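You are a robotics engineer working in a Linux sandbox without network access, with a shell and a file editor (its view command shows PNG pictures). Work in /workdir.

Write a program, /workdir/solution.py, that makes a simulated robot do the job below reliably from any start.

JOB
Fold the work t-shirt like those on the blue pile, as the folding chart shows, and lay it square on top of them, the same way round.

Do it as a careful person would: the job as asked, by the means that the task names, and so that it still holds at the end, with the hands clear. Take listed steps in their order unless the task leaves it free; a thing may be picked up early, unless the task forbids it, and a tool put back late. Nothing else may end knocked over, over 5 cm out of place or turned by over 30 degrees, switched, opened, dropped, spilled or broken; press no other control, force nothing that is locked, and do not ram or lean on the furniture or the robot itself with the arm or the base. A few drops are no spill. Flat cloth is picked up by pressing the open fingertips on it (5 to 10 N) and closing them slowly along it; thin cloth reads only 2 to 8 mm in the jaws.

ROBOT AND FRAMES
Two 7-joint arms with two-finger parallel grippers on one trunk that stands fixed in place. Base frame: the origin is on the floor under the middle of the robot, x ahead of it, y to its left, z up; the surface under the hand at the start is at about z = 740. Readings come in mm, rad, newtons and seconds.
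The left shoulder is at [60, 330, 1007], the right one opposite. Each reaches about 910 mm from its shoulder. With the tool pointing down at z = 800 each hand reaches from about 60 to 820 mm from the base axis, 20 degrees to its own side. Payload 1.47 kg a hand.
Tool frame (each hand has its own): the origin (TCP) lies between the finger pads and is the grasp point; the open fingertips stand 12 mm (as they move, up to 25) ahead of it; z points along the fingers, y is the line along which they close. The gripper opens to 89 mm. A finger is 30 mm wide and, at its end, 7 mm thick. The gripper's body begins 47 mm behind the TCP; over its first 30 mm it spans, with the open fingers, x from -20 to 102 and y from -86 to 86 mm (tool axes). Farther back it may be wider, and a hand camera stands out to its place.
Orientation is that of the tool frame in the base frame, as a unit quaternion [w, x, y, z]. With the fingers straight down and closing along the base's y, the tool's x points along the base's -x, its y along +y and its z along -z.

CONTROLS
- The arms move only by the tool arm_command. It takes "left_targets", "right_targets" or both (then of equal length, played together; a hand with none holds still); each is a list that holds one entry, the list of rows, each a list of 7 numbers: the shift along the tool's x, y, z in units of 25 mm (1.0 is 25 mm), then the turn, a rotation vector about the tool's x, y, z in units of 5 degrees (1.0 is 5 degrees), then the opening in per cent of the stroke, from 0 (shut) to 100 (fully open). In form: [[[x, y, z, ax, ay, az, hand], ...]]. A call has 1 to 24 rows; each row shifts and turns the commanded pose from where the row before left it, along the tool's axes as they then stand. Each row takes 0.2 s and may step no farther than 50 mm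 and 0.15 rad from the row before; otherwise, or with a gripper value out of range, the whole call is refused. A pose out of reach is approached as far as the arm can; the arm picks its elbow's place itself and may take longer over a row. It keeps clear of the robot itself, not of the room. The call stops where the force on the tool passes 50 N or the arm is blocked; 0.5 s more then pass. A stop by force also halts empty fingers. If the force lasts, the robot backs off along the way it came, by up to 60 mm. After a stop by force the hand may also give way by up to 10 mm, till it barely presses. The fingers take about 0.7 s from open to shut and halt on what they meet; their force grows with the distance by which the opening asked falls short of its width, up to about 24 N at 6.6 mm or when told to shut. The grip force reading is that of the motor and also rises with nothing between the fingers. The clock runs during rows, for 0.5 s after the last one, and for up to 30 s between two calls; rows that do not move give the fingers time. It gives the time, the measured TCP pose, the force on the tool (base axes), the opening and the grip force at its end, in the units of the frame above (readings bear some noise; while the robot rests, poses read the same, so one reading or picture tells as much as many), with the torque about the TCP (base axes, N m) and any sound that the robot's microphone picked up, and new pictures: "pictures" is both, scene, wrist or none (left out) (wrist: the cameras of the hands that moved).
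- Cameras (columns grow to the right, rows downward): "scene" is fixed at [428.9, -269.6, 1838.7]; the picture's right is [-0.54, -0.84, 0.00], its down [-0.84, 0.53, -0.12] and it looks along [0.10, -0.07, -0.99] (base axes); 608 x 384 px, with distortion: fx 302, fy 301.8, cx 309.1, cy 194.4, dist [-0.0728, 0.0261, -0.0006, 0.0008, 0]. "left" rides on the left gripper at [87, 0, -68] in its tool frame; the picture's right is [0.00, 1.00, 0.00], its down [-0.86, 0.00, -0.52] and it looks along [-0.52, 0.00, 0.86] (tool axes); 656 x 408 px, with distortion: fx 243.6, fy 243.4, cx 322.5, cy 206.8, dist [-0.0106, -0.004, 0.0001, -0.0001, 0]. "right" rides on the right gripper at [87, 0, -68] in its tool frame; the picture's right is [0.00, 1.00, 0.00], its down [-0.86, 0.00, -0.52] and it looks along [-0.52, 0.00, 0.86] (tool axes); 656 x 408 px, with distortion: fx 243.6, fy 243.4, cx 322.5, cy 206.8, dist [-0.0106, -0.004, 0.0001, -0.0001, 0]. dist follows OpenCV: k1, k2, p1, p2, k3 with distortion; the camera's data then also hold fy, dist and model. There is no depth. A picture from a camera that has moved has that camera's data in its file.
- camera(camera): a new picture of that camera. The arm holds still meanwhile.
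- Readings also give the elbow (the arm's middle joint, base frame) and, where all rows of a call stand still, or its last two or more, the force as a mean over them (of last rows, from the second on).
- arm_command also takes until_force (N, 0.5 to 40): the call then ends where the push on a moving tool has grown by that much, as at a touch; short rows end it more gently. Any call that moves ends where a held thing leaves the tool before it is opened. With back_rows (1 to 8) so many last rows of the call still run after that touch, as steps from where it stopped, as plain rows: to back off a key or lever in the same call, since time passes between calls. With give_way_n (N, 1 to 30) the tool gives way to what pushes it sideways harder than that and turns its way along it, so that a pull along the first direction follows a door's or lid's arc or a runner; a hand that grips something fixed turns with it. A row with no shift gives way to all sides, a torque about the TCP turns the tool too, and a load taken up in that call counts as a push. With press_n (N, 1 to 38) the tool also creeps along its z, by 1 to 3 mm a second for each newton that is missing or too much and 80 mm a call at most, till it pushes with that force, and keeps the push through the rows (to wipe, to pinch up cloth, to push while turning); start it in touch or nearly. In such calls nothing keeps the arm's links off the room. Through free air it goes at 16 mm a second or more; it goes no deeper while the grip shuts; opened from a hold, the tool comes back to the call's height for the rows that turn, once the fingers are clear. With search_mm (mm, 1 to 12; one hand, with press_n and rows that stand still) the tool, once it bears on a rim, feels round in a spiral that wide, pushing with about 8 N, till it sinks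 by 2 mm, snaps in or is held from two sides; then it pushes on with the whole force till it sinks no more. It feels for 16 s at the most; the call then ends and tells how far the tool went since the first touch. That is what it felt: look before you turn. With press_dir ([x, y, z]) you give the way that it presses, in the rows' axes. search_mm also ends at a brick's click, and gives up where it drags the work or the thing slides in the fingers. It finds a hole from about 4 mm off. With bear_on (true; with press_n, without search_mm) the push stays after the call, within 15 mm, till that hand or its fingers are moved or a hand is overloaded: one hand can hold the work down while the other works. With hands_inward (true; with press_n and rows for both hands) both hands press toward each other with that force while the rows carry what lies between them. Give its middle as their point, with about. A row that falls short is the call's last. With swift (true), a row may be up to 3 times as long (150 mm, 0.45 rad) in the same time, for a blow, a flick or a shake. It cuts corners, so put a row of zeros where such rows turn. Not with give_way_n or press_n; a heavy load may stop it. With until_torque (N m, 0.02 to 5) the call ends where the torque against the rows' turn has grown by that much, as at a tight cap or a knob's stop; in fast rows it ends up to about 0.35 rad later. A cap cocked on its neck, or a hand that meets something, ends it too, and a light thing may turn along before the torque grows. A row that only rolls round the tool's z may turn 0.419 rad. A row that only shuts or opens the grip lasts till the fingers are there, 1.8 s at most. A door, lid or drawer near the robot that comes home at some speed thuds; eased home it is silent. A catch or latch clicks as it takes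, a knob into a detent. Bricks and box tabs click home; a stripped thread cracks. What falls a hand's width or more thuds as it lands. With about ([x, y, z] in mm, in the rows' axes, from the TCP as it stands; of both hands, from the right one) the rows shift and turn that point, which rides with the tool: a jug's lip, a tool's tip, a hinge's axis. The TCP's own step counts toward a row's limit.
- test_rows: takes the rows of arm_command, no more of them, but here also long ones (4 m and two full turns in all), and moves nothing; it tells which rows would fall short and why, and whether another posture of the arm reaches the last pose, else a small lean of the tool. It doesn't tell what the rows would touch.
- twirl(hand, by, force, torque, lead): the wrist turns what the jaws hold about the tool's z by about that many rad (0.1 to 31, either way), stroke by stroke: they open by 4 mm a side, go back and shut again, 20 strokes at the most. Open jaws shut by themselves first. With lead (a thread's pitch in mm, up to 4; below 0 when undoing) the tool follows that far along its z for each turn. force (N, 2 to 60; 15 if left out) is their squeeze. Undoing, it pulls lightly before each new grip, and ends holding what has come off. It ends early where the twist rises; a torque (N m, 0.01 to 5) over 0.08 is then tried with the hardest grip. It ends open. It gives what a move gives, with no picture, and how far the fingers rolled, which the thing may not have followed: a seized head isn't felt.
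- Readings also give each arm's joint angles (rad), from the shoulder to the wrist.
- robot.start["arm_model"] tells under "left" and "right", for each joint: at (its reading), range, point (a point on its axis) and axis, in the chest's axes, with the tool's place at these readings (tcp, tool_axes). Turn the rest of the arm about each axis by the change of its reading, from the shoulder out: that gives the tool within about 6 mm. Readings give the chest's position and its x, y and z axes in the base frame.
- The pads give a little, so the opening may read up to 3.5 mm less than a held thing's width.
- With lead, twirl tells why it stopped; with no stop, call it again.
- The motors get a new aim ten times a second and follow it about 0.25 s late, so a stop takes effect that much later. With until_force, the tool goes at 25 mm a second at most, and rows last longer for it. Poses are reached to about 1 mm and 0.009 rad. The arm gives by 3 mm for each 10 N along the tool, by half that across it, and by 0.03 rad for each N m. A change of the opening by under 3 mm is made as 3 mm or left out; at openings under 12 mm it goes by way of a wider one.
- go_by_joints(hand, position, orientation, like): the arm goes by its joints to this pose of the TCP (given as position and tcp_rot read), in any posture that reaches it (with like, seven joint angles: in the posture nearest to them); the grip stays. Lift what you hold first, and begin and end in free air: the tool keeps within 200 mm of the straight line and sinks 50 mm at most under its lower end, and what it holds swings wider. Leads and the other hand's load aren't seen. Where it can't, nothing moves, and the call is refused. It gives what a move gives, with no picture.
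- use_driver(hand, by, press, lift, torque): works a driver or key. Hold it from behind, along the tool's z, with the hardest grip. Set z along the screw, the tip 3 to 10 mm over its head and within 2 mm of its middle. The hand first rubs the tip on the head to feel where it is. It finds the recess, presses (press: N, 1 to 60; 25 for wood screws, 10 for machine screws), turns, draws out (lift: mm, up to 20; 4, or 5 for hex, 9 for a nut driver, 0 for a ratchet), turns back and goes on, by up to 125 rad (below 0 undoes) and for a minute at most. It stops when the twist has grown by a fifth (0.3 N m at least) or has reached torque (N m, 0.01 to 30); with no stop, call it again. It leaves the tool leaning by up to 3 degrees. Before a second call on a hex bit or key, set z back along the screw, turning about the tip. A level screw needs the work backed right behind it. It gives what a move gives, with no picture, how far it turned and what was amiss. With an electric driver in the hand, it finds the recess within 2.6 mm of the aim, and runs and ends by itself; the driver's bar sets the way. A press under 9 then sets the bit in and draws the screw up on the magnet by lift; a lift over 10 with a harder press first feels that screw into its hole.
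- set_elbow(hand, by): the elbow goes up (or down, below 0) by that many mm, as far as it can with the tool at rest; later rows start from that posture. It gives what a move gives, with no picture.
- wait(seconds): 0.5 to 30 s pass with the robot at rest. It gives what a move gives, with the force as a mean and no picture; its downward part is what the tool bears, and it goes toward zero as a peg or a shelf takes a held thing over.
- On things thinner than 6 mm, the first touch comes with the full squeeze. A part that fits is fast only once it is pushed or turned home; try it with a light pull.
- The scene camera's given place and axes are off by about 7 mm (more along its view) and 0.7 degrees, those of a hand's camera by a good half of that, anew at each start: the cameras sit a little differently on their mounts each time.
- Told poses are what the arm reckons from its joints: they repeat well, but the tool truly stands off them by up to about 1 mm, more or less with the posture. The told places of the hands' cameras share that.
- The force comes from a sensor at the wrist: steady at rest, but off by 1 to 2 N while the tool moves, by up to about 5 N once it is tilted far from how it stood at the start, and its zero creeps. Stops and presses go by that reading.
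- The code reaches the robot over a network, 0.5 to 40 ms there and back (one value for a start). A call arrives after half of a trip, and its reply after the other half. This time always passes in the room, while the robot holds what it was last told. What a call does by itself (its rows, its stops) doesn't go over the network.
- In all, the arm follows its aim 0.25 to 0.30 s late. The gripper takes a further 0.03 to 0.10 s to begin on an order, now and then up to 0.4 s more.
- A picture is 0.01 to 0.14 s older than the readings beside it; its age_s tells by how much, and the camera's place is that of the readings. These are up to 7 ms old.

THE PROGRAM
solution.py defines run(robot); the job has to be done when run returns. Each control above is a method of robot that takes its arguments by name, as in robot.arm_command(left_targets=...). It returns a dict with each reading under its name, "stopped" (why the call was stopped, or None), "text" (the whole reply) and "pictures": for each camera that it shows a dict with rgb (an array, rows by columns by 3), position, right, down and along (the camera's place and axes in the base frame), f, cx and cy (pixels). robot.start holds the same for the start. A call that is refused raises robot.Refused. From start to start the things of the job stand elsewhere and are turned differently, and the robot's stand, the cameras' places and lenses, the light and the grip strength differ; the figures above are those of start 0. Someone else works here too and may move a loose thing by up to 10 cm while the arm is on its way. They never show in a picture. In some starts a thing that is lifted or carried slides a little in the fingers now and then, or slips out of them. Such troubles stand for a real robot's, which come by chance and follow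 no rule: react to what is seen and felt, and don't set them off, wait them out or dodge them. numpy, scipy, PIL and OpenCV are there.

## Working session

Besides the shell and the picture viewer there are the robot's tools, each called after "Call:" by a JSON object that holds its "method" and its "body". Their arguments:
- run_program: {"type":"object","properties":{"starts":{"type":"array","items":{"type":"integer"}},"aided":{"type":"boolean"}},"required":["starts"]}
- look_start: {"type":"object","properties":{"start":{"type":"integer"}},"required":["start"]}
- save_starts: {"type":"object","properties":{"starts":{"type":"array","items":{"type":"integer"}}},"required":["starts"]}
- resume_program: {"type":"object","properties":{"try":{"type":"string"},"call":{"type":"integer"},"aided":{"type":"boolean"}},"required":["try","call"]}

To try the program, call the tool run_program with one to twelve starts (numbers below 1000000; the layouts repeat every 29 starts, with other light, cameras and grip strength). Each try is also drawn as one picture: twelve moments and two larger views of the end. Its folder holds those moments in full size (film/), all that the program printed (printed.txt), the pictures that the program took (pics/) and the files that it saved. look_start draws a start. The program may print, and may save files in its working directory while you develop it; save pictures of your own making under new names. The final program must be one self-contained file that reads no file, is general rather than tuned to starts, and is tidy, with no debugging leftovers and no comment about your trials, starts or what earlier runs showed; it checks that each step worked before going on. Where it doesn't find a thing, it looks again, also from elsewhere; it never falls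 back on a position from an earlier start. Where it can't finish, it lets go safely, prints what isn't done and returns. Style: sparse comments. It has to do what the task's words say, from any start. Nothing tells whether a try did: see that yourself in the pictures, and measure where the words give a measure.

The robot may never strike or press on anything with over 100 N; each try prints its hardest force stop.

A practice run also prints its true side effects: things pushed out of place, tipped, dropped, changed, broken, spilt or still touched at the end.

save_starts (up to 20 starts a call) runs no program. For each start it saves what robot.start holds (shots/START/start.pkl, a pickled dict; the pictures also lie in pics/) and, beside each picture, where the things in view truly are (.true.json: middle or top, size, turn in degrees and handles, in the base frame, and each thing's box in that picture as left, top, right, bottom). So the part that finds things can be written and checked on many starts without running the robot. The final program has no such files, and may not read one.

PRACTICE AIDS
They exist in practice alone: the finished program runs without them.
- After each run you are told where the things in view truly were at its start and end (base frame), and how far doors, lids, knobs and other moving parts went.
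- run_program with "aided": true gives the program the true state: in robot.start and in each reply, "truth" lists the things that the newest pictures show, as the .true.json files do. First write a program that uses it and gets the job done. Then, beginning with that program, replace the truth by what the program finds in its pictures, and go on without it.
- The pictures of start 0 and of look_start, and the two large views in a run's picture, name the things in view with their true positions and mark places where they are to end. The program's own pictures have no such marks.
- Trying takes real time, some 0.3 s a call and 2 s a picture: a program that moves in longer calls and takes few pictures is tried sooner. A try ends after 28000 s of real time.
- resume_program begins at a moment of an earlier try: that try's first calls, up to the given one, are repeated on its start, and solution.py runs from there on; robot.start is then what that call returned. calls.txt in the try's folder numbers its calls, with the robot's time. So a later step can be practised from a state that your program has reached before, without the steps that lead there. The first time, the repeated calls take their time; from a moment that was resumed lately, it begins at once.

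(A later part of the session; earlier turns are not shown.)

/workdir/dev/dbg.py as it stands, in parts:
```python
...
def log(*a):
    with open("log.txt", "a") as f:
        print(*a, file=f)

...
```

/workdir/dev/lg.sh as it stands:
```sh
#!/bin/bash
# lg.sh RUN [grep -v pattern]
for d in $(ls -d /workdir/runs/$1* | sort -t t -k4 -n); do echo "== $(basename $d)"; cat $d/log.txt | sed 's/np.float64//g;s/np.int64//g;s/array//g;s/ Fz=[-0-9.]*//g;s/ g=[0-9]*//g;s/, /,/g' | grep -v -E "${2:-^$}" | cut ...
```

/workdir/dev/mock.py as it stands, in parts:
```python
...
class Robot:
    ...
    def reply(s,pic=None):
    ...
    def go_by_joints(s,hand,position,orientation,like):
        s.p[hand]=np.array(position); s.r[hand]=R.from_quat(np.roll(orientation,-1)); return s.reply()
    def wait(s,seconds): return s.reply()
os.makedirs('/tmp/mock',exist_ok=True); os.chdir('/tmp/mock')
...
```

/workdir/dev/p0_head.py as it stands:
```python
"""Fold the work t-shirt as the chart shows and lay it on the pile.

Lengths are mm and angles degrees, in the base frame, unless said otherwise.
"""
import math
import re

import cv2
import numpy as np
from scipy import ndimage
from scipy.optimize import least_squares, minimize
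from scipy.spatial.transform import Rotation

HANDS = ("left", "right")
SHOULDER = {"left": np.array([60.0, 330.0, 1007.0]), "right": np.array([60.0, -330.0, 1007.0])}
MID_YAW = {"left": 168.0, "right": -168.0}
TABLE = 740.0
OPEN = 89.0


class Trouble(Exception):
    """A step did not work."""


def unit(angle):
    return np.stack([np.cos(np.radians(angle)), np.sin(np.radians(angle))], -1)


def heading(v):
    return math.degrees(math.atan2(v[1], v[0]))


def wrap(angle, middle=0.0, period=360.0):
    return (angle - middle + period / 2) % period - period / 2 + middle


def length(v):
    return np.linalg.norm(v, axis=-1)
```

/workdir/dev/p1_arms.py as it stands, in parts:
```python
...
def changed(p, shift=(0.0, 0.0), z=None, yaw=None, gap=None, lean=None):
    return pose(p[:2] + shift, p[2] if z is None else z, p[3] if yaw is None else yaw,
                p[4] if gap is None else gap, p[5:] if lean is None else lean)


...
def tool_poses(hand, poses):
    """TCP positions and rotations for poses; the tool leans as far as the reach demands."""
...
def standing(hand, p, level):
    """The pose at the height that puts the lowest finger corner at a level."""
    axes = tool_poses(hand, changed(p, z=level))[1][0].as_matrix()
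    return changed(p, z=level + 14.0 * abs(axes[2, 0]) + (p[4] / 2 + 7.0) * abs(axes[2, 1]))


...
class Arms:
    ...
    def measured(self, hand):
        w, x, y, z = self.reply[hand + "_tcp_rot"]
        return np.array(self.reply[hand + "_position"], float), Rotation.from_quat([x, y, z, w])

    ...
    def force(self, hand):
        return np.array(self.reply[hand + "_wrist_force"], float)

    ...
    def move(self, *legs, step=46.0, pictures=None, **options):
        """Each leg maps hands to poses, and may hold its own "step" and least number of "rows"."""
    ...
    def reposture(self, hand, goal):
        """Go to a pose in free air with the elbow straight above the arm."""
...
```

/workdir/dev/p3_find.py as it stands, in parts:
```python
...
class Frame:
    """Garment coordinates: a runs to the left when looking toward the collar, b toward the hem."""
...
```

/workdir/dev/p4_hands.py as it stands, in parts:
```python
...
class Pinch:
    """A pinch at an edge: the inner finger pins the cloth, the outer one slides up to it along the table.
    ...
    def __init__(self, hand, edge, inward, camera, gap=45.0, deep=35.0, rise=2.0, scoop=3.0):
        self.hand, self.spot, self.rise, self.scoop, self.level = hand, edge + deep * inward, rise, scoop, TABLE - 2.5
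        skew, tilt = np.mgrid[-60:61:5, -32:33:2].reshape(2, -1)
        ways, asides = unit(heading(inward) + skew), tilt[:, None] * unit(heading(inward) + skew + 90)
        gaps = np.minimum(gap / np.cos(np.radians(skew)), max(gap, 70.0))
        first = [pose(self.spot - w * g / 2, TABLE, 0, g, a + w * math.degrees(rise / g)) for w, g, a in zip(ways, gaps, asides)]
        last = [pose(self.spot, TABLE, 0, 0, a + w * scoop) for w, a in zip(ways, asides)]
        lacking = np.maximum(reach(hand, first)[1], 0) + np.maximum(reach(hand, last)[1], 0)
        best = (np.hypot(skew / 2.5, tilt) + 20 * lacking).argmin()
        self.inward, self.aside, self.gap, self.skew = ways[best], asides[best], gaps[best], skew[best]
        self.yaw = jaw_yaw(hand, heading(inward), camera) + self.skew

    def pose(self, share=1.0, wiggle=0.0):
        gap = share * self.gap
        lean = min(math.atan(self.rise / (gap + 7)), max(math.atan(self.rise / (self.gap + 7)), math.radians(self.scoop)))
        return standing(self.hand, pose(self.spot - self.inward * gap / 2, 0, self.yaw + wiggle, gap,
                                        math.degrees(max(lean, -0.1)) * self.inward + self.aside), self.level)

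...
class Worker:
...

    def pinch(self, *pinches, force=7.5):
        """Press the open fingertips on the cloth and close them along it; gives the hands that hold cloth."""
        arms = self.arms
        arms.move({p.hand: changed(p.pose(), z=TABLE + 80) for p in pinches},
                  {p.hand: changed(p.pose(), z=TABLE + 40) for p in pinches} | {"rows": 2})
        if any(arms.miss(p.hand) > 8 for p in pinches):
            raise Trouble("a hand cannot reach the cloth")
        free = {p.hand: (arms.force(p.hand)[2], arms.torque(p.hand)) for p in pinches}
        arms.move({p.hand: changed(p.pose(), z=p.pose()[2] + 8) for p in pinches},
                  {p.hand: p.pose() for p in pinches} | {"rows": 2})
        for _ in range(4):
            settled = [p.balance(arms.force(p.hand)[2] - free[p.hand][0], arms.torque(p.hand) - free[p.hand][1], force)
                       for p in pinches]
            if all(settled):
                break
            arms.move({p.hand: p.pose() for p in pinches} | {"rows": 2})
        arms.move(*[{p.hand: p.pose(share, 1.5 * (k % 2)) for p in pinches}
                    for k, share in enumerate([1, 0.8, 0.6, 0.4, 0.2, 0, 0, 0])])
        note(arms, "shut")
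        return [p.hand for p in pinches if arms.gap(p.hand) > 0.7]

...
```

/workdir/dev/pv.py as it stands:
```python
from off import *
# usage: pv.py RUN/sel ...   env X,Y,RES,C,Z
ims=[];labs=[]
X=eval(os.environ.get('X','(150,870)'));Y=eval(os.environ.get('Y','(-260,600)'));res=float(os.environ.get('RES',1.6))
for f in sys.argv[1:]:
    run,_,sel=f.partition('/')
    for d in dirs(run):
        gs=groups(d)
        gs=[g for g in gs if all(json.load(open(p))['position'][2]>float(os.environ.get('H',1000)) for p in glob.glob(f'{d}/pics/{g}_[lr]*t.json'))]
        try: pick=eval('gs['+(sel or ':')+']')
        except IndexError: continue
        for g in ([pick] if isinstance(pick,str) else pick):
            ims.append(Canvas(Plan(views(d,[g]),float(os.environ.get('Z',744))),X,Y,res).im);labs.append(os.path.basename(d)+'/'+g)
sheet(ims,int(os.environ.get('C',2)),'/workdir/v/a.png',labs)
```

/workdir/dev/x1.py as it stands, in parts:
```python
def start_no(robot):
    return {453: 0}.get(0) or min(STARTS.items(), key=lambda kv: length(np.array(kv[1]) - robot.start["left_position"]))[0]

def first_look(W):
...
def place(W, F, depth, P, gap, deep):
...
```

```bash
cd /workdir/dev && W=210 ./lg.sh 029 "push|^hang|^grips|^lay|^look|^  File|^    [ ~a-zA-Z]" | sed 's/ \[\[[0-9]*,[-0-9]*,[0-9]*\].*//' ; grep -h "stop " ../runs/029_start7/log.txt; grep -B6 "stops so far" ../runs/029_start7/log.txt | cut -c1-150; C=7 RES=3.4 Y="(-200,580)" python3 pv.py 029/3:
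```

```text
== 029_start0
shut     t=26 real=137 l w=3.5 miss=7.5 | r w=2.9 miss=6.3
laid     t=42 real=525 l w=3.5 miss=1.0 | r w=2.9 miss=1.7
laid [515. 538.] 87.7 0.95
lack {-128: 73,128: 79}
lack {-128: 1,128: -1}
flat [500. 533.] 89.5 0.89
side [-228.  610.] [148. 145.] [66. 76.]
shut     t=71 real=831 l w=4.0 miss=5.8 | r w=2.4 miss=6.8
drag     t=73 real=877 l w=4.0 miss=2.0 | r w=2.4 miss=1.3
half [558. 527.] 92.2 0.95
side [243. 610.] [148. 142.] None
shut     t=91 real=1170 l w=4.0 miss=2.5 | r w=4.0 miss=4.6
sleeve 200 156
shut     t=107 real=1352 l w=4.0 miss=6.6 | r w=88.8 miss=0.7
sleeve 224 162
shut     t=117 real=1470 l w=3.5 miss=4.3 | r w=88.8 miss=1.0
centred [563. 527.] 91.6
edges [[142,-146],[139,-140],[147,-142],[143,-142],[131,-142]]
hem [-112.  675.] -20 [17. -6.]
hem [ 99. 668.] 0 [-0. -0.]
shut     t=138 real=1625 l w=6.4 miss=8.4 | r w=5.6 miss=6.9
up       t=143 real=1688 l w=5.6 miss=2.1 | r w=5.1 miss=1.7
collar [582. 337.] 90.9 0.88
  ! t=145.0 right hand out of reach,approached as far as the arm can: row 3 (row 3: the arm would meet the other arm; short by 21.0 mm and 0.0 rad)
  ! t=145.6 right hand out of reach,approached as far as the arm can: row 1 (row 1: the arm would meet the other arm; short by 28.0 mm and 0.0 rad)
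  ! t=145.6 stops so far: 1
  ! t=145.6 stopped in row 1 (left hand): the arm was blocked (arm near the other arm); the commanded pose is now the measured one
   stop left [692.0,109.5,965.9] [-2.1,-0.5,-0.6] [-0.03,0.03,0.02] [-2.72,-0.77,2.98,0.94,0.11,1.43,-0.03] [284.1,239.1,1179.9] [[690. 250. 790.]]
   stop right [480.7,90.9,979.7] [2.0,0.0,-0.6] [0.09,-0.05,0.02] [-1.5,-1.09,1.52,1.36,1.11,1.71,0.2] [95.1,-68.0,1144.0] [[478. 244. 790.]]
,line 839,in run
<run_path>.Trouble: a move was stopped: stopped in row 1 (left hand): the arm was blocked (arm near the other arm); the commanded pose is now the measured one

== 029_start10
shut     t=22 real=88 l w=3.7 miss=6.4 | r w=3.9 miss=5.6
laid     t=37 real=446 l w=3.7 miss=2.5 | r w=3.7 miss=0.9
laid [492. 507.] 89.7 0.95
lack {-128: 77,128: 76}
lack {-128: -1,128: 2}
flat [491. 504.] 89.9 0.82
side [-232.  610.] [148. 145.] [75. 26.]
shut     t=68 real=777 l w=3.7 miss=5.2 | r w=3.7 miss=7.1
drag     t=70 real=828 l w=3.7 miss=1.3 | r w=3.2 miss=1.1
half [569. 517.] 85.5 0.76
side [237. 610.] [148. 145.] None
shut     t=86 real=1053 l w=3.9 miss=3.0 | r w=3.7 miss=3.7
sleeve 218 164
shut     t=101 real=1227 l w=4.4 miss=5.6 | r w=88.8 miss=1.1
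sleeve 224 162
shut     t=112 real=1365 l w=4.8 miss=3.3 | r w=88.8 miss=1.1
centred [564. 519.] 85.5
edges [[138,-136],[138,-141],[148,-144],[144,-146],[136,-146]]
hem [-118.  662.] -15 [ 8. -3.]
hem [106. 674.] 0 [-0.  0.]
shut     t=128 real=1500 l w=6.4 miss=5.4 | r w=7.1 miss=4.6
  ! t=133.8 right hand out of reach,approached as far as the arm can: row 21 (row 21: the arm would meet the other arm; short by 3.0 mm and 0.0 rad)
up       t=135 real=1586 l w=5.3 miss=0.2 | r w=6.0 miss=3.7
collar [553. 333.] 87.9 0.83
  ! t=135.8 right hand out of reach,approached as far as the arm can: row 1 (row 1: the arm would meet the other arm; short by 25.0 mm and 0.0 rad)
  ! t=136.6 right hand out of reach,approached as far as the arm can: row 1 (row 1: the arm would meet the other arm; short by 19.0 mm and 0.0 rad)
  ! t=137.3 right hand out of reach,approached as far as the arm can: row 1 (row 1: the arm would meet the other arm; short by 27.0 mm and 0.0 rad)
  ! t=138.1 right hand out of reach,approached as far as the arm can: row 1 (row 1: the arm would meet the other arm; short by 24.0 mm and 0.0 rad)
  ! t=138.9 right hand out of reach,approached as far as the arm can: row 1 (row 1: the arm would meet the other arm; short by 22.0 mm and 0.0 rad)
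  ! t=139.7 right hand out of reach,approached as far as the arm can: row 1 (row 1: the arm would meet the other arm; short by 28.0 mm and 0.0 rad)
Traceback (most recent call last):
<run_path>.Trouble: an arm cannot get where it should

== 029_start22
shut     t=21 real=94 l w=3.5 miss=5.5 | r w=3.1 miss=5.8
laid     t=38 real=472 l w=3.1 miss=1.3 | r w=3.1 miss=0.7
laid [495. 506.] 88.8 0.91
lack {-128: 71,128: 76}
lack {-128: -7,128: -2}
flat [484. 508.] 89.7 0.89
side [-233.  610.] [148. 145.] [81. 33.]
shut     t=68 real=786 l w=3.1 miss=5.5 | r w=4.5 miss=8.5
drag     t=70 real=831 l w=3.1 miss=0.6 | r w=4.5 miss=0.8
half [560. 514.] 86.4 0.76
side [237. 610.] [148. 142.] None
shut     t=89 real=1128 l w=3.8 miss=2.6 | r w=3.5 miss=3.6
sleeve 220 168
shut     t=103 real=1283 l w=3.8 miss=5.4 | r w=88.5 miss=0.9
sleeve 212 154
shut     t=114 real=1417 l w=3.5 miss=4.4 | r w=88.5 miss=0.7
centred [559. 514.] 86.0
edges [[141,-143],[138,-142],[148,-138],[147,-146],[140,-148]]
hem [-118.  672.] -15 [ 9. -3.]
hem [110. 666.] 0 [-0.  0.]
shut     t=130 real=1544 l w=4.9 miss=7.4 | r w=6.3 miss=5.1
up       t=136 real=1618 l w=4.5 miss=0.4 | r w=5.9 miss=0.2
collar [552. 329.] 84.6 0.89
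  ! t=137.1 right hand out of reach,approached as far as the arm can: row 1 (row 1: the arm would meet the other arm; short by 13.0 mm and 0.0 rad)
  ! t=138.1 right hand out of reach,approached as far as the arm can: row 1 (row 1: the arm would meet the other arm; short by 29.0 mm and 0.0 rad)
  ! t=139.0 right hand out of reach,approached as far as the arm can: row 1 (row 1: the arm would meet the other arm; short by 24.0 mm and 0.0 rad)
  ! t=139.9 right hand out of reach,approached as far as the arm can: row 1 (row 1: the arm would meet the other arm; short by 22.0 mm and 0.0 rad)
  ! t=140.7 right hand out of reach,approached as far as the arm can: row 1 (row 1: the arm would meet the other arm; short by 30.0 mm and 0.0 rad)
  ! t=142.1 right hand out of reach,approached as far as the arm can: row 2 (row 2: the arm would meet the other arm; short by 40.0 mm and 0.0 rad)
Traceback (most recent call last):
<run_path>.Trouble: an arm cannot get where it should

== 029_start3
shut     t=25 real=103 l w=3.2 miss=7.2 | r w=4.4 miss=6.7
laid     t=40 real=459 l w=3.2 miss=2.6 | r w=4.0 miss=2.7
laid [520. 539.] 87.7 0.94
lack {-128: 66,128: 85}
  ~~~~^^^^^^^
TypeError: unsupported operand type(s) for -: 'NoneType' and 'float'

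== 029_start4
shut     t=23 real=100 l w=4.4 miss=6.0 | r w=3.1 miss=6.1
laid     t=37 real=463 l w=2.7 miss=2.9 | r w=3.1 miss=4.7
laid [492. 509.] 90.1 0.91
lack {-128: 82,128: 77}
lack {-128: 4,128: 0}
flat [501. 504.] 88.7 0.83
side [-229.  610.] [148. 145.] [67. 28.]
shut     t=66 real=857 l w=3.7 miss=5.5 | r w=4.1 miss=7.1
drag     t=68 real=902 l w=3.7 miss=1.0 | r w=4.1 miss=1.2
half [569. 512.] 86.1 0.87
side [241. 610.] [148. 149.] None
shut     t=84 real=1149 l w=4.1 miss=2.6 | r w=2.7 miss=3.7
sleeve 200 164
shut     t=99 real=1329 l w=3.7 miss=6.9 | r w=88.7 miss=1.1
sleeve 216 155
shut     t=113 real=1495 l w=4.8 miss=3.3 | r w=88.7 miss=1.1
centred [579. 510.] 84.3
edges [[149,-146],[144,-149],[149,-146],[148,-146],[143,-143]]
hem [-115.  667.] -20 [ 7. -3.]
hem [112. 672.] 0 [-0.  0.]
shut     t=130 real=1618 l w=6.8 miss=7.4 | r w=7.1 miss=5.4
up       t=136 real=1695 l w=6.1 miss=1.3 | r w=6.5 miss=0.5
collar [558. 327.] 84.3 0.97
  ! t=137.1 right hand out of reach,approached as far as the arm can: row 1 (row 1: the arm would meet the other arm; short by 24.0 mm and 0.0 rad)
  ! t=138.0 right hand out of reach,approached as far as the arm can: row 1 (row 1: the arm would meet the other arm; short by 28.0 mm and 0.0 rad)
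  ! t=138.7 right hand out of reach,approached as far as the arm can: row 1 (row 1: the arm would meet the other arm; short by 29.0 mm and 0.0 rad)
  ! t=139.5 right hand out of reach,approached as far as the arm can: row 1 (row 1: the arm would meet the other arm; short by 29.0 mm and 0.0 rad)
  ! t=140.8 right hand out of reach,approached as far as the arm can: row 2 (row 2: the arm would meet the other arm; short by 37.0 mm and 0.0 rad)
  ! t=141.6 right hand out of reach,approached as far as the arm can: row 1 (row 1: the arm would meet the other arm; short by 24.0 mm and 0.0 rad)
Traceback (most recent call last):
<run_path>.Trouble: an arm cannot get where it should

== 029_start7
shut     t=23 real=92 l w=3.1 miss=6.9 | r w=3.9 miss=4.8
laid     t=39 real=473 l w=3.1 miss=1.1 | r w=3.5 miss=2.5
laid [493. 509.] 89.0 0.97
lack {-128: 70,128: 77}
lack {-128: -4,128: 7}
flat [489. 505.] 89.6 0.87
side [-228.  610.] [148. 145.] [77. 31.]
shut     t=68 real=735 l w=3.9 miss=5.2 | r w=4.3 miss=6.2
drag     t=70 real=781 l w=3.9 miss=0.9 | r w=4.3 miss=1.5
half [572. 515.] 85.6 0.89
side [243. 610.] [148. 141.] None
shut     t=85 real=1012 l w=3.9 miss=2.7 | r w=3.9 miss=3.8
sleeve 208 170
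shut     t=100 real=1218 l w=3.5 miss=7.0 | r w=88.9 miss=1.3
sleeve 217 156
  ! t=111.0 stops so far: 1,the hardest at 50 N
  ! t=111.0 stopped in row 8 (left hand): the force on the tool passed its limit at 50 N (the readings are from after the stop); the commanded pose is now the measured one
   stop left [378.5,374.7,767.1] [-2.1,-0.6,5.5] [0.02,0.0,-0.01] [-1.52,-0.28,1.52,2.78,0.73,0.42,0.83] [107.9,250.0,1290.1] [[377. 374. 763.]]
ms.move(*[{p.hand: p.pose(share,1.5 * (k % 2)) for p in pinches}
<run_path>.Trouble: a move was stopped: stopped in row 8 (left hand): the force on the tool passed its limit at 50 N (the readings are from after the stop); the commanded pose is now the measured one

   stop left [378.5, 374.7, 767.1] [-2.1, -0.6, 5.5] [0.02, 0.0, -0.01] [-1.52, -0.28, 1.52, 2.78, 0.73, 0.42, 0.83] [107.9, 250.0, 1290.1] [[377. 374. 763.]]
     l push 3.1 inner 0.90 rise 2.0 level -2.5 aside 2
     l push 6.2 inner 0.90 rise 3.4 level -4.5 aside 2
     l push 6.2 inner 0.49 rise 4.8 level -5.6 aside 2
shut     t=100 real=1218 l w=3.5 g=4 Fz=7.1 miss=7.0 | r w=88.9 g=0 Fz=-0.3 miss=1.3 [[590, -157, 759], [459, -148, 754], [360, 403, 748], [742, 363, 
sleeve 217 156
     l push 8.2 inner 0.45 rise 2.0 level -2.5 aside 0
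  ! t=111.0 stops so far: 1, the hardest at 50 N
```

View /workdir/v/a.png

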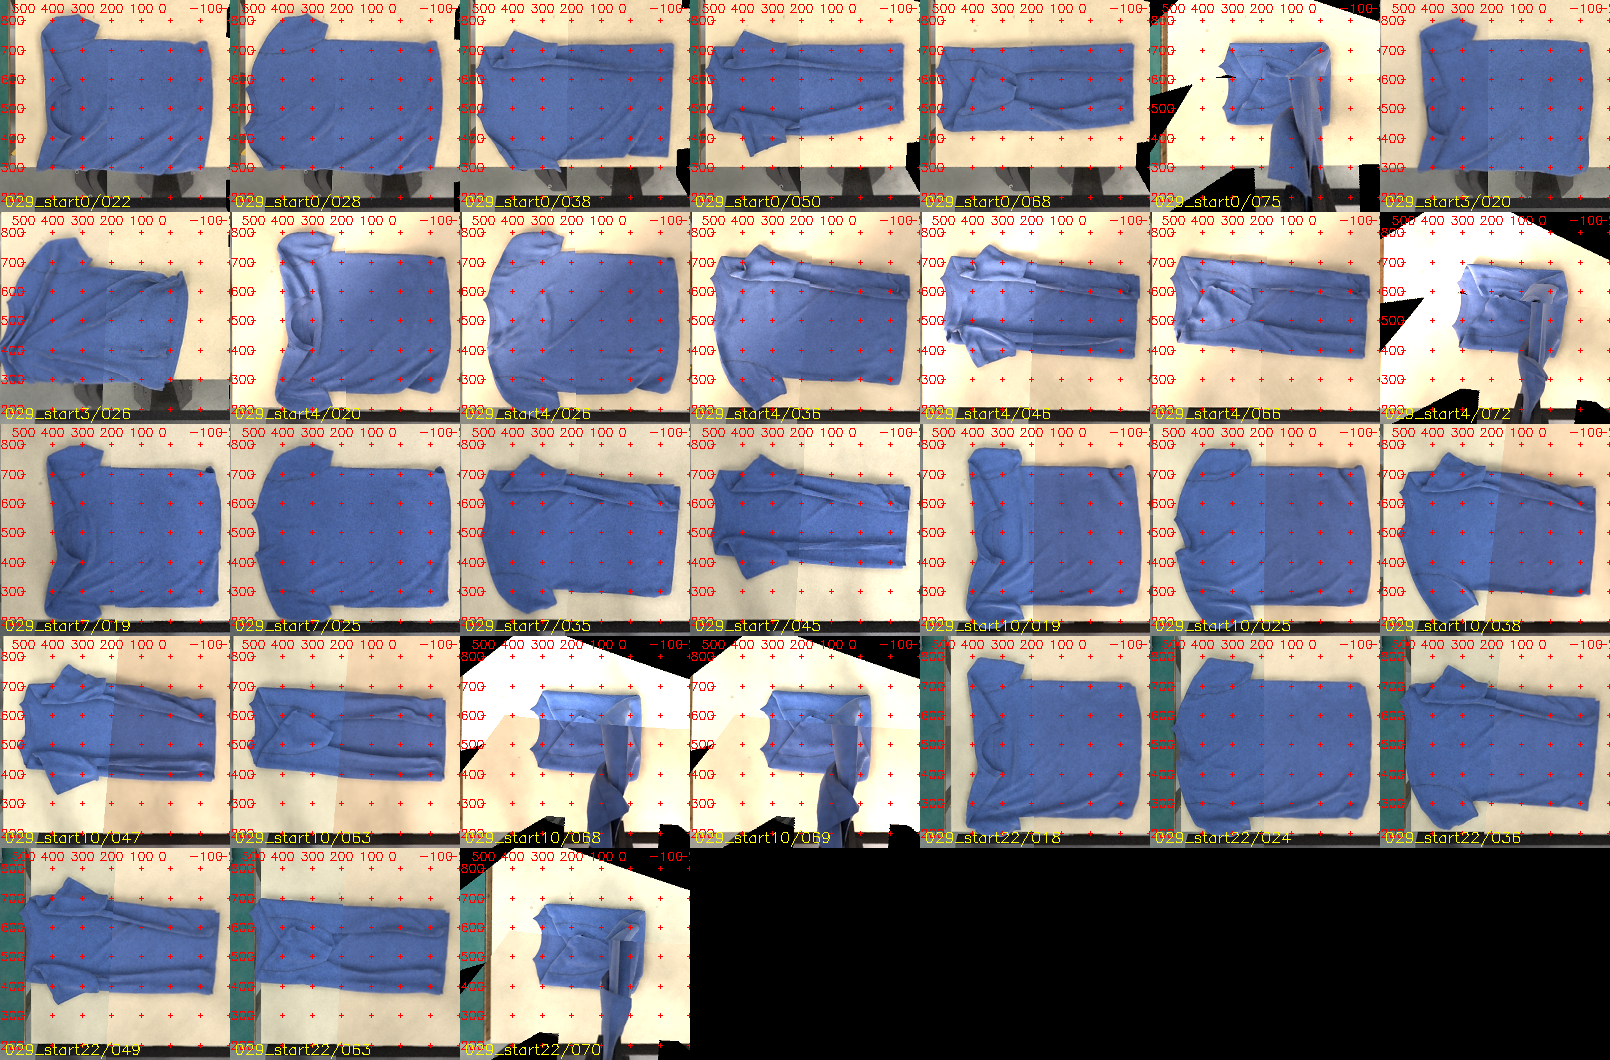

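```bash
cd /workdir/dev && tail -5 ../runs/029_start7/calls.txt && cat > x4.py <<'EOF'

def probe_rows(A, legs):
    here, path = dict(A.at), []
    for leg in legs:
        path += [{h: here[h] + s * (leg[h] - here[h]) for h in HANDS} for s in (0.5, 1)]
        here = leg
    rows = {}
    for h in HANDS:
        now, rows[h] = A.sent[h], []
        for p in path:
            (place,), turn = tool_poses(h, p[h]); turn = turn[0]
            rows[h].append([*now[1].inv().apply(place - now[0]) / 25, *np.degrees((now[1].inv() * turn).as_rotvec()) / 5, 100 * p[h][4] / OPEN])
            now = place, turn
    return A.robot.test_rows(**{h + "_targets": [np.array(rows[h]).tolist()] for h in HANDS})["text"].replace("\n", " ")[:330]

def joints(A, tag, h="left"):
    log(tag, "t=%.1f" % A.reply["time_s"], np.round(A.reply[h + "_joint angles"], 2).tolist(), A.reply[h + "_elbow"], A.force(h).round(1))

def attempt(tag, f):
    try:
        f(); log(tag, "done")
    except Trouble as e:
        log(tag, "TROUBLE", str(e)[:80])

def main(robot):
    n = start_no(robot)
    W = Worker(robot); A = W.arms
    first_look(W)
    if n in (22, 0, 4):
        send0 = A.send
        def send1(*a):
            d = send0(*a); joints(A, "   j"); return d
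        A.send = send1
        for k, x in enumerate((377, 345, 377, 330)):
            A.move({"left": pose((760, 400), 830, 270, 45)})
            if k == 2:
                (place,), turn = tool_poses("left", pose((377, 390), 830, 270, 45)); qx, qy, qz, qw = turn[0].as_quat().tolist()
                A.reply = robot.go_by_joints(hand="left", position=place.tolist(), orientation=[qw, qx, qy, qz], like=[-1.52, -0.28, 1.52, 2.6, 0.73, 0.42, 0.83])
                A.sent["left"] = A.measured("left"); A.at["left"] = pose((377, 390), 830, 270, 45)
            x += 20 * (n == 0)
            attempt("pinch %d" % x, lambda: W.pinch(Pinch("left", np.array([x - 35.0, 390]), np.array([1.0, 0]), 90)))
            A.move({"left": changed(A.at["left"], z=830)})
        A.send = send0
        return
    rl, ll, re_ = {7: (25, 0, 15), 3: (35, 0, 20), 10: (20, 15, 10)}[n]
    for xc, ang in ((535, 85), (575, 91)):
        F = Frame((xc, -110), ang)
        def at(b, z, r=0, l=0, gap=0):
            return {"left": pose(F.at(-112, b), z, 90 + ang, gap, -l * F.up), "right": pose(F.at(108, b), z, ang - 270, gap, r * F.up)}
        A.move({"left": pose((600, 250), 1100, 180, 0), "right": pose((450, -300), 1100, -180, 0)})
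        A.reposture("left", at(0, 900)["left"]); A.reposture("right", at(0, 900)["right"])
        attempt("hem %d" % xc, lambda: A.move(at(0, 810), at(50, 1080, rl, ll), at(-150, 1000, rl, ll), at(-210, 940, rl, ll), at(-300, 855, rl, ll), at(-350, 805, re_), at(-400, 810, re_, gap=40), step=30))
        joints(A, "l"); joints(A, "r", "right")
        for b in (-340, -380, -420):
            log("pick", b, probe_rows(A, [at(b - 30, 810, gap=70), at(b - 30, 742, gap=70), at(b, 742)]))
        def up(t, b, z, r=0, l=0):
            G = Frame(F.at(0, b), ang + t)
            return {"left": pose(G.at(-112, 0), z, 90 + ang + t, 0, -l * G.up), "right": pose(G.at(108, 0), z, ang + t - 270, 0, r * G.up)}
        attempt("lift", lambda: A.move(up(0, -380, 810), up(10, -300, 930, rl, ll), up(25, -200, 1130, rl, ll), up(60, -50, 1140), up(90, 100, 1140), step=30))
EOF
./mk.sh p0_head.py p1_arms.py p2_eyes.py p3_find.py p4_hands.py dbg.py x1.py x4.py tail.py
sed -i 's/    def wait(s,seconds)/    def test_rows(s,**k): return {"text":"ok"}\n    def wait(s,seconds)/' mock.py
N=5 python3 mock.py 027_start22 "['000','005','006']"; N=9 python3 mock.py 027_start7 "['000','005','006']"
```

```text
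38 103.9 s arm_command
39 105.9 s arm_command
40 107.5 s arm_command
41 108.7 s arm_command
42 111.0 s arm_command
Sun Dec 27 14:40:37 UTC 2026
   j t=37.0 [0, 0, 0, 0, 0, 0, 0] [0, 0, 0] [0. 0. 0.]
   j t=38.1 [0, 0, 0, 0, 0, 0, 0] [0, 0, 0] [0. 0. 7.]
   j t=40.2 [0, 0, 0, 0, 0, 0, 0] [0, 0, 0] [0. 0. 7.]
pinch 330 done
   j t=41.1 [0, 0, 0, 0, 0, 0, 0] [0, 0, 0] [0. 0. 0.]
mock time 41
pick -420 ok
lift done
hem 575 done
l t=33.7 [0, 0, 0, 0, 0, 0, 0] [0, 0, 0] [0. 0. 0.]
r t=33.7 [0, 0, 0, 0, 0, 0, 0] [0, 0, 0] [0. 0. 0.]
pick -340 ok
pick -380 ok
pick -420 ok
lift done
mock time 40
```

Call:
{"method": "run_program", "body": {"starts": [0,22,7,3,10,4], "aided": true}}

```text
start 0: the program ran to its end; ended at 66 s after 37 calls; force stops 4, the hardest at 50 N; side effects: none; picture: runs/030_start0/film.png
truly, at the start (base frame, mm): work t-shirt middle [579.0, -48.0, 751.0], its own corners (two of the hem, then the upper outer ends) [[728.0, -12.0, 766.0], [469.0, 47.0, 790.0], [733.0, -321.0, 741.0], [420.0, 236.0, 741.0]], the middle of its top edge [742.0, 61.0, 742.0], 47% lying open; folded work t-shirt middle [526.0, -617.0, 789.0], turned -86.0 degrees; folded work t-shirt middle [541.0, -610.0, 769.0], turned -85.0 degrees; folded work t-shirt middle [535.0, -609.0, 749.0], turned -88.0 degrees
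truly, at the end (base frame, mm): work t-shirt middle [579.0, -48.0, 751.0], its own corners (two of the hem, then the upper outer ends) [[728.0, -12.0, 766.0], [469.0, 47.0, 790.0], [733.0, -321.0, 741.0], [420.0, 236.0, 741.0]], the middle of its top edge [742.0, 61.0, 742.0], 47% lying open

start 22: the program ran to its end; ended at 66 s after 36 calls; force stops 2, the hardest at 50 N; side effects: none; picture: runs/030_start22/film.png
truly, at the start (base frame, mm): work t-shirt middle [447.0, -110.0, 751.0], its own corners (two of the hem, then the upper outer ends) [[600.0, -95.0, 766.0], [351.0, -1.0, 790.0], [562.0, -402.0, 741.0], [329.0, 193.0, 741.0]], the middle of its top edge [624.0, -25.0, 742.0], 47% lying open
truly, at the end (base frame, mm): work t-shirt middle [447.0, -110.0, 751.0], its own corners (two of the hem, then the upper outer ends) [[600.0, -95.0, 766.0], [351.0, -1.0, 790.0], [562.0, -402.0, 741.0], [329.0, 193.0, 741.0]], the middle of its top edge [624.0, -25.0, 742.0], 47% lying open

start 7: the program ran to its end; ended at 61 s after 25 calls; force stops 0; side effects: none; picture: runs/030_start7/film.png
truly, at the start (base frame, mm): work t-shirt middle [440.0, 14.0, 751.0], its own corners (two of the hem, then the upper outer ends) [[594.0, 18.0, 766.0], [352.0, 128.0, 790.0], [537.0, -285.0, 741.0], [342.0, 323.0, 741.0]], the middle of its top edge [623.0, 87.0, 742.0], 47% lying open; folded work t-shirt middle [469.0, -556.0, 789.0], turned -85.0 degrees; folded work t-shirt middle [484.0, -548.0, 769.0], turned -84.0 degrees; folded work t-shirt middle [478.0, -546.0, 749.0], turned -87.0 degrees
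truly, at the end (base frame, mm): work t-shirt middle [440.0, 14.0, 751.0], its own corners (two of the hem, then the upper outer ends) [[594.0, 18.0, 766.0], [352.0, 128.0, 790.0], [537.0, -285.0, 741.0], [342.0, 323.0, 741.0]], the middle of its top edge [623.0, 87.0, 742.0], 47% lying open

start 3: the program ran to its end; ended at 59 s after 25 calls; force stops 0; side effects: none; picture: runs/030_start3/film.png
truly, at the start (base frame, mm): work t-shirt middle [570.0, -8.0, 751.0], its own corners (two of the hem, then the upper outer ends) [[717.0, 35.0, 766.0], [455.0, 81.0, 790.0], [738.0, -273.0, 741.0], [397.0, 267.0, 741.0]], the middle of its top edge [728.0, 109.0, 742.0], 47% lying open
truly, at the end (base frame, mm): work t-shirt middle [570.0, -8.0, 751.0], its own corners (two of the hem, then the upper outer ends) [[717.0, 35.0, 766.0], [455.0, 81.0, 790.0], [738.0, -273.0, 741.0], [397.0, 267.0, 741.0]], the middle of its top edge [728.0, 109.0, 742.0], 47% lying open; folded work t-shirt middle [560.0, -534.0, 789.0], turned -84.0 degrees

start 10: the program ran to its end; ended at 61 s after 25 calls; force stops 0; side effects: none; picture: runs/030_start10/film.png
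truly, at the start (base frame, mm): work t-shirt middle [418.0, 57.0, 751.0], its own corners (two of the hem, then the upper outer ends) [[569.0, 84.0, 766.0], [313.0, 158.0, 790.0], [557.0, -224.0, 741.0], [275.0, 349.0, 741.0]], the middle of its top edge [587.0, 157.0, 742.0], 47% lying open; folded work t-shirt middle [414.0, -558.0, 789.0], turned -92.0 degrees; folded work t-shirt middle [431.0, -559.0, 769.0], turned -90.0 degrees; folding chart middle [761.0, -555.0, 875.0], turned -92.0 degrees; folded work t-shirt middle [425.0, -556.0, 749.0], turned -93.0 degrees
truly, at the end (base frame, mm): work t-shirt middle [418.0, 57.0, 751.0], its own corners (two of the hem, then the upper outer ends) [[569.0, 84.0, 766.0], [313.0, 158.0, 790.0], [557.0, -224.0, 741.0], [275.0, 349.0, 741.0]], the middle of its top edge [587.0, 157.0, 742.0], 47% lying open

start 4: the program ran to its end; ended at 70 s after 40 calls; force stops 2, the hardest at 50 N; side effects: none; picture: runs/030_start4/film.png
truly, at the start (base frame, mm): work t-shirt middle [469.0, 15.0, 751.0], its own corners (two of the hem, then the upper outer ends) [[619.0, 46.0, 766.0], [362.0, 113.0, 790.0], [615.0, -263.0, 741.0], [319.0, 303.0, 741.0]], the middle of its top edge [636.0, 118.0, 742.0], 47% lying open
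truly, at the end (base frame, mm): work t-shirt middle [469.0, 15.0, 751.0], its own corners (two of the hem, then the upper outer ends) [[619.0, 46.0, 766.0], [362.0, 113.0, 790.0], [615.0, -263.0, 741.0], [319.0, 303.0, 741.0]], the middle of its top edge [636.0, 118.0, 742.0], 47% lying open
```

```bash
cd /workdir/dev; for s in 7 3 10; do echo == $s; cut -c1-330 ../runs/030_start$s/log.txt; done; grep -v "stops so far" ../runs/030_start22/log.txt | cut -c1-190; grep -E "shut|stop " ../runs/030_start0/log.txt | cut -c1-190
```

```text
== 7
hem 535 done
l t=29.7 [0.14, 0.66, -0.07, 1.5, 0.06, 0.97, -0.04] [279.9, 303.1, 1206.0] [0.  0.  0.1]
r t=29.7 [0.96, 0.95, 0.01, 1.08, 0.15, 0.9, 0.97] [213.9, -109.9, 1136.0] [ 0.2  0.2 -0.2]
pick -340 every row is in reach
pick -380 every row is in reach
pick -420 every row is in reach
lift done
hem 575 done
l t=53.6 [0.11, 0.65, -0.07, 1.52, 0.04, 0.98, 0.05] [277.0, 308.9, 1209.9] [0.1 0.  0.2]
r t=53.6 [0.92, 0.92, 0.04, 1.13, 0.15, 0.89, 0.85] [216.9, -116.9, 1143.9] [ 0.2  0.2 -0.1]
pick -340 every row is in reach
pick -380 every row is in reach
pick -420 every row is in reach
lift done
== 3
hem 535 done
l t=29.4 [0.14, 0.66, -0.07, 1.51, 0.06, 0.98, -0.04] [278.9, 303.0, 1206.8] [-0.4 -0.6  0.3]
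r t=29.4 [1.05, 0.89, -0.15, 1.22, 0.41, 0.78, 0.81] [194.8, -107.8, 1152.1] [ 0.  -0.2  0. ]
pick -340 every row is in reach
pick -380 every row is in reach
pick -420 every row is in reach
lift done
hem 575 done
l t=51.1 [0.13, 0.65, -0.09, 1.52, 0.07, 0.97, 0.04] [278.0, 305.1, 1209.0] [0. 0. 0.]
r t=51.1 [0.99, 0.86, -0.07, 1.25, 0.37, 0.78, 0.7] [204.1, -117.9, 1158.0] [-0.3 -0.1  0.4]
pick -340 every row is in reach
pick -380 every row is in reach
pick -420 every row is in reach
lift done
== 10
hem 535 done
l t=29.3 [0.12, 0.66, -0.05, 1.5, 0.04, 0.98, -0.03] [280.1, 306.0, 1206.0] [0.3 0.2 0.1]
r t=29.3 [0.95, 1.02, 0.04, 0.92, 0.06, 1.03, 1.04] [219.0, -103.0, 1116.0] [-0.2 -0.1 -0.2]
pick -340 every row is in reach
pick -380 every row is in reach
pick -420 every row is in reach
lift done
hem 575 done
l t=53.3 [0.09, 0.65, -0.04, 1.53, 0.03, 0.96, 0.06] [276.8, 312.0, 1209.1] [0.  0.  0.2]
r t=53.3 [0.88, 1.0, 0.16, 0.95, -0.03, 1.05, 0.95] [228.1, -112.0, 1119.9] [-0.2  0.1 -0.1]
pick -340 every row is in reach
pick -380 every row is in reach
pick -420 every row is in reach
lift done
   j t=17.4 [-0.06, 0.96, -0.08, 0.92, 0.07, 1.23, 1.44] [330.1, 350.9, 1130.9] [ 0.1 -0.1  0.9]
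   j t=20.2 [-0.06, -0.27, -0.16, 2.88, -0.08, 0.5, 1.42] [32.0, 337.1, 1303.1] [ 0.2 -0.2 -0.1]
   j t=21.6 [-0.04, -0.09, -0.18, 2.88, -0.03, 0.32, 1.38] [84.0, 340.1, 1303.9] [-1.8 -0.3  6.9]
     l push 7.0 inner -0.08 rise 2.0 level -2.5 aside 0
   j t=22.6 [-0.04, -0.08, -0.17, 2.87, -0.04, 0.34, 1.39] [86.9, 340.1, 1303.1] [-2.3 -0.7  8.4]
     l push 8.5 inner -0.07 rise 1.1 level -2.6 aside 0
   j t=23.6 [-0.04, -0.08, -0.17, 2.86, -0.04, 0.36, 1.4] [88.9, 340.0, 1303.1] [-1.5 -0.3  6.1]
     l push 6.2 inner 0.13 rise 0.2 level -2.4 aside 0
  ! t=25.0 stopped in row 5 (left hand): the force on the tool passed its limit at 50 N (the readings are from after the stop); the commanded pose is now the measured one
   stop left [362.1, 390.1, 765.1] [0.2, -0.3, 0.4] [-0.01, 0.03, 0.0] [-0.04, -0.06, -0.17, 2.83, -0.03, 0.37, 1.4] [94.0, 340.0, 1303.1] [[376. 390. 762.]]
   j t=25.0 [-0.04, -0.06, -0.17, 2.83, -0.03, 0.37, 1.4] [94.0, 340.0, 1303.1] [ 0.2 -0.3  0.4]
pinch 377 TROUBLE a move was stopped: stopped in row 5 (left hand): the force on the tool passed i
   j t=26.0 [-0.06, -0.38, -0.14, 2.77, -0.08, 0.74, 1.44] [-1.1, 333.9, 1298.0] [ 0.1  0.1 -0.3]
   j t=28.6 [-0.05, 0.98, -0.09, 0.91, 0.08, 1.24, 1.44] [332.1, 349.9, 1126.8] [ 0.  -0.1 -0.8]
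   j t=31.7 [-0.09, -0.39, -0.18, 2.98, -0.12, 0.52, 1.43] [-5.1, 334.2, 1297.1] [ 0.1 -0.1  0.1]
   j t=32.9 [-0.06, -0.19, -0.2, 2.99, -0.1, 0.31, 1.41] [53.8, 340.0, 1303.9] [-1.2  0.3  7.3]
     l push 7.2 inner -0.14 rise 2.0 level -2.5 aside 0
   j t=33.9 [-0.06, -0.18, -0.19, 2.97, -0.1, 0.33, 1.41] [57.1, 339.9, 1303.9] [-1.1 -0.2  8. ]
     l push 7.9 inner -0.06 rise 1.1 level -2.6 aside 0
   j t=34.9 [-0.06, -0.17, -0.19, 2.96, -0.09, 0.35, 1.41] [60.1, 340.1, 1305.0] [-0.5 -1.2  5.5]
     l push 5.4 inner -0.07 rise 0.2 level -2.5 aside 0
   j t=36.0 [-0.06, -0.16, -0.19, 2.94, -0.09, 0.36, 1.42] [62.9, 340.0, 1304.0] [-0.3 -1.7  8.1]
     l push 8.0 inner 0.72 rise -0.7 level -3.1 aside 0
   j t=38.2 [-0.04, -0.06, -0.17, 2.79, -0.06, 0.51, 1.44] [95.1, 340.1, 1302.2] [-6.9  2.  10. ]
shut     t=38 real=29 l w=0.0 g=23 Fz=10.0 miss=3.1 | r w=88.9 g=0 Fz=0.0 miss=1.1 [[600, -95, 766], [351, -1, 790], [562, -402, 741], [329, 193, 741]] [624, -25, 742] 796.0 0.47
pinch 345 done
   j t=39.2 [-0.05, -0.36, -0.15, 2.73, -0.09, 0.86, 1.47] [5.0, 334.8, 1299.9] [ 0.6 -0.1 -0.5]
   j t=41.6 [-0.05, 0.98, -0.1, 0.9, 0.09, 1.25, 1.44] [332.0, 350.0, 1127.0] [ 0.1 -0.1  0.2]
   j t=45.7 [-1.19, -0.5, 1.13, 2.83, 0.78, 0.66, 0.81] [58.9, 201.0, 1275.2] [ 0.2 -0.2  0.1]
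   j t=46.9 [-1.42, -0.29, 1.39, 2.84, 0.74, 0.42, 0.84] [99.9, 250.1, 1291.0] [-1.6  1.6  9.5]
     l push 9.4 inner -0.13 rise 2.0 level -2.5 aside 0
   j t=47.9 [-1.45, -0.29, 1.41, 2.83, 0.72, 0.44, 0.86] [101.9, 248.0, 1290.2] [-0.8  1.7  6.5]
     l push 6.4 inner -0.13 rise 1.1 level -1.9 aside 0
   j t=48.9 [-1.49, -0.29, 1.44, 2.81, 0.69, 0.46, 0.88] [106.0, 249.0, 1289.9] [-1.5  0.9  7.4]
     l push 7.3 inner -0.00 rise 0.2 level -2.3 aside 0
   j t=49.9 [-1.51, -0.29, 1.46, 2.8, 0.67, 0.47, 0.89] [106.9, 248.9, 1290.1] [-1.4  1.3  7.5]
     l push 7.4 inner 0.55 rise -0.7 level -2.3 aside 0
   j t=52.1 [-1.83, -0.32, 1.74, 2.66, 0.56, 0.61, 1.01] [135.9, 245.0, 1282.0] [-4.6 -1.  10.7]
shut     t=52 real=41 l w=0.0 g=23 Fz=10.7 miss=2.0 | r w=88.9 g=0 Fz=0.1 miss=1.0 [[600, -95, 766], [351, -1, 790], [562, -402, 741], [329, 193, 741]] [624, -25, 742] 796.0 0.47
pinch 377 done
   j t=53.1 [-1.29, -0.52, 1.12, 2.6, 0.55, 0.96, 0.98] [70.9, 195.0, 1272.1] [ 0.3 -0.1  0. ]
   j t=55.5 [-2.89, -1.12, 2.32, 0.87, 0.73, 1.37, 1.22] [340.0, 298.8, 1103.9] [ 0.2  0.  -0.1]
   j t=59.4 [-0.96, -0.62, 0.91, 2.98, 0.8, 0.7, 0.77] [11.0, 188.9, 1265.2] [ 0.2  0.  -0.1]
   j t=60.9 [-0.86, -0.3, 0.8, 3.0, 0.61, 0.39, 0.92] [54.9, 266.9, 1298.2] [-1.1 -2.9  8.1]
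     l push 8.2 inner -0.06 rise 2.0 level -2.5 aside 0
   j t=62.0 [-0.88, -0.29, 0.81, 2.99, 0.58, 0.4, 0.94] [58.0, 267.0, 1298.0] [-1.7 -0.6  6.6]
     l push 6.7 inner -0.16 rise 1.1 level -2.3 aside 0
   j t=63.0 [-0.9, -0.28, 0.83, 2.98, 0.55, 0.41, 0.96] [61.2, 268.9, 1298.0] [-2.3 -1.6  8.8]
     l push 8.9 inner 0.11 rise 0.2 level -2.5 aside 0
  ! t=64.6 stopped in row 6 (left hand): the force on the tool passed its limit at 50 N (the readings are from after the stop); the commanded pose is now the measured one
   stop left [319.2, 389.2, 764.2] [-0.6, -2.3, 3.3] [0.01, 0.02, -0.01] [-0.94, -0.25, 0.86, 2.95, 0.5, 0.4, 1.02] [69.0, 275.0, 1299.0] [[329. 390. 763.]]
   j t=64.6 [-0.94, -0.25, 0.86, 2.95, 0.5, 0.4, 1.02] [69.0, 275.0, 1299.0] [-0.6 -2.3  3.3]
pinch 330 TROUBLE a move was stopped: stopped in row 6 (left hand): the force on the tool passed i
   j t=65.6 [-0.82, -0.68, 0.65, 2.88, 0.51, 0.89, 0.97] [-20.0, 198.0, 1261.0] [ 0.3 -0.4  0.1]
   stop left [381.0, 390.6, 765.4] [-0.3, 0.1, 1.3] [-0.05, 0.03, -0.01] [-0.03, -0.01, -0.16, 2.76, -0.0, 0.38, 1.4] [109.1, 339.9, 1300.1] [[396. 390. 761.]]
   stop left [347.1, 389.5, 765.4] [-0.7, 0.5, 2.2] [-0.02, 0.04, -0.04] [-0.03, -0.11, -0.19, 2.88, -0.06, 0.36, 1.42] [80.0, 341.1, 1304.0] [[364. 390. 762.]]
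   stop left [387.5, 390.0, 765.4] [0.2, 0.3, -0.2] [-0.02, 0.02, 0.0] [-1.74, -0.25, 1.67, 2.73, 0.62, 0.44, 0.96] [124.1, 263.0, 1289.9] [[396. 390. 763.]]
   stop left [334.3, 390.6, 765.2] [-0.7, -0.5, 1.5] [-0.05, 0.0, 0.01] [-1.22, -0.28, 1.17, 2.89, 0.62, 0.44, 0.94] [84.0, 256.1, 1294.0] [[349. 390. 763.]]
```

```bash
cd /workdir/dev && python3 - <<'EOF'
s=open('p4_hands.py').read()
s=s.replace("""        return standing(self.hand, pose(self.spot - self.inward * gap / 2, 0, self.yaw + wiggle, gap,
                                        math.degrees(max(lean, -0.1)) * self.inward + self.aside), self.level)""",
"""        middle = self.spot - self.inward * (gap / 2 + (1 - share) * self.give * self.gap)
        return standing(self.hand, pose(middle, 0, self.yaw + wiggle, gap, math.degrees(max(lean, -0.1)) * self.inward + self.aside),
                        self.level + (1 - share) * self.ease)""")
s=s.replace("""        self.yaw = jaw_yaw""","""        self.give = self.ease = 0.0
        self.yaw = jaw_yaw""")
s=s.replace("def pinch(self, *pinches, force=7.5):","def pinch(self, *pinches, force=7.5, **options):")
s=s.replace("0.2, 0, 0, 0])])","0.2, 0, 0, 0])], **options)")
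open('p4_hands.py','w').write(s)
s=open('x4.py').read()
s=s[:s.index("def main")]+'''def main(robot):
    n = start_no(robot)
    W = Worker(robot); A = W.arms
    first_look(W)
    give, ease, scoop, opt = {0: (0.5, 0, 3, {}), 22: (0.25, 0, 3, {}), 7: (0, 0, 3, {"press_n": 7}), 3: (0, 1.5, 0, {}), 10: (0.25, 1, 0, {}), 4: (0.25, 0, 3, {"press_n": 7})}[n]
    log(give, ease, scoop, opt)
    for k, x in enumerate((397, 365, 420, 380, 397)):
        A.move({"left": pose((560, 440), 830, 270, 45)})
        p = Pinch("left", np.array([x - 35.0, 420]), np.array([1.0, 0]), 90, rise=0.5, scoop=scoop)
        p.give, p.ease = give, ease
        attempt("pinch %d" % x, lambda: W.pinch(p, **opt))
        log("     ", A.force("left").round(1), A.measured("left")[0])
        A.move({"left": changed(A.at["left"], z=830)})
'''
open('x4.py','w').write(s)
EOF
./mk.sh p0_head.py p1_arms.py p2_eyes.py p3_find.py p4_hands.py dbg.py x1.py x4.py tail.py;  N=3 python3 mock.py 027_start7 "['000','005','006']"
```

```text
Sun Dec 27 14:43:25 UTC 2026
      [0. 0. 7.] [378.71253548 420.         762.30169265]
pinch 397 done
      [0. 0. 7.] [395.71253548 420.         762.30169265]
mock time 43
```

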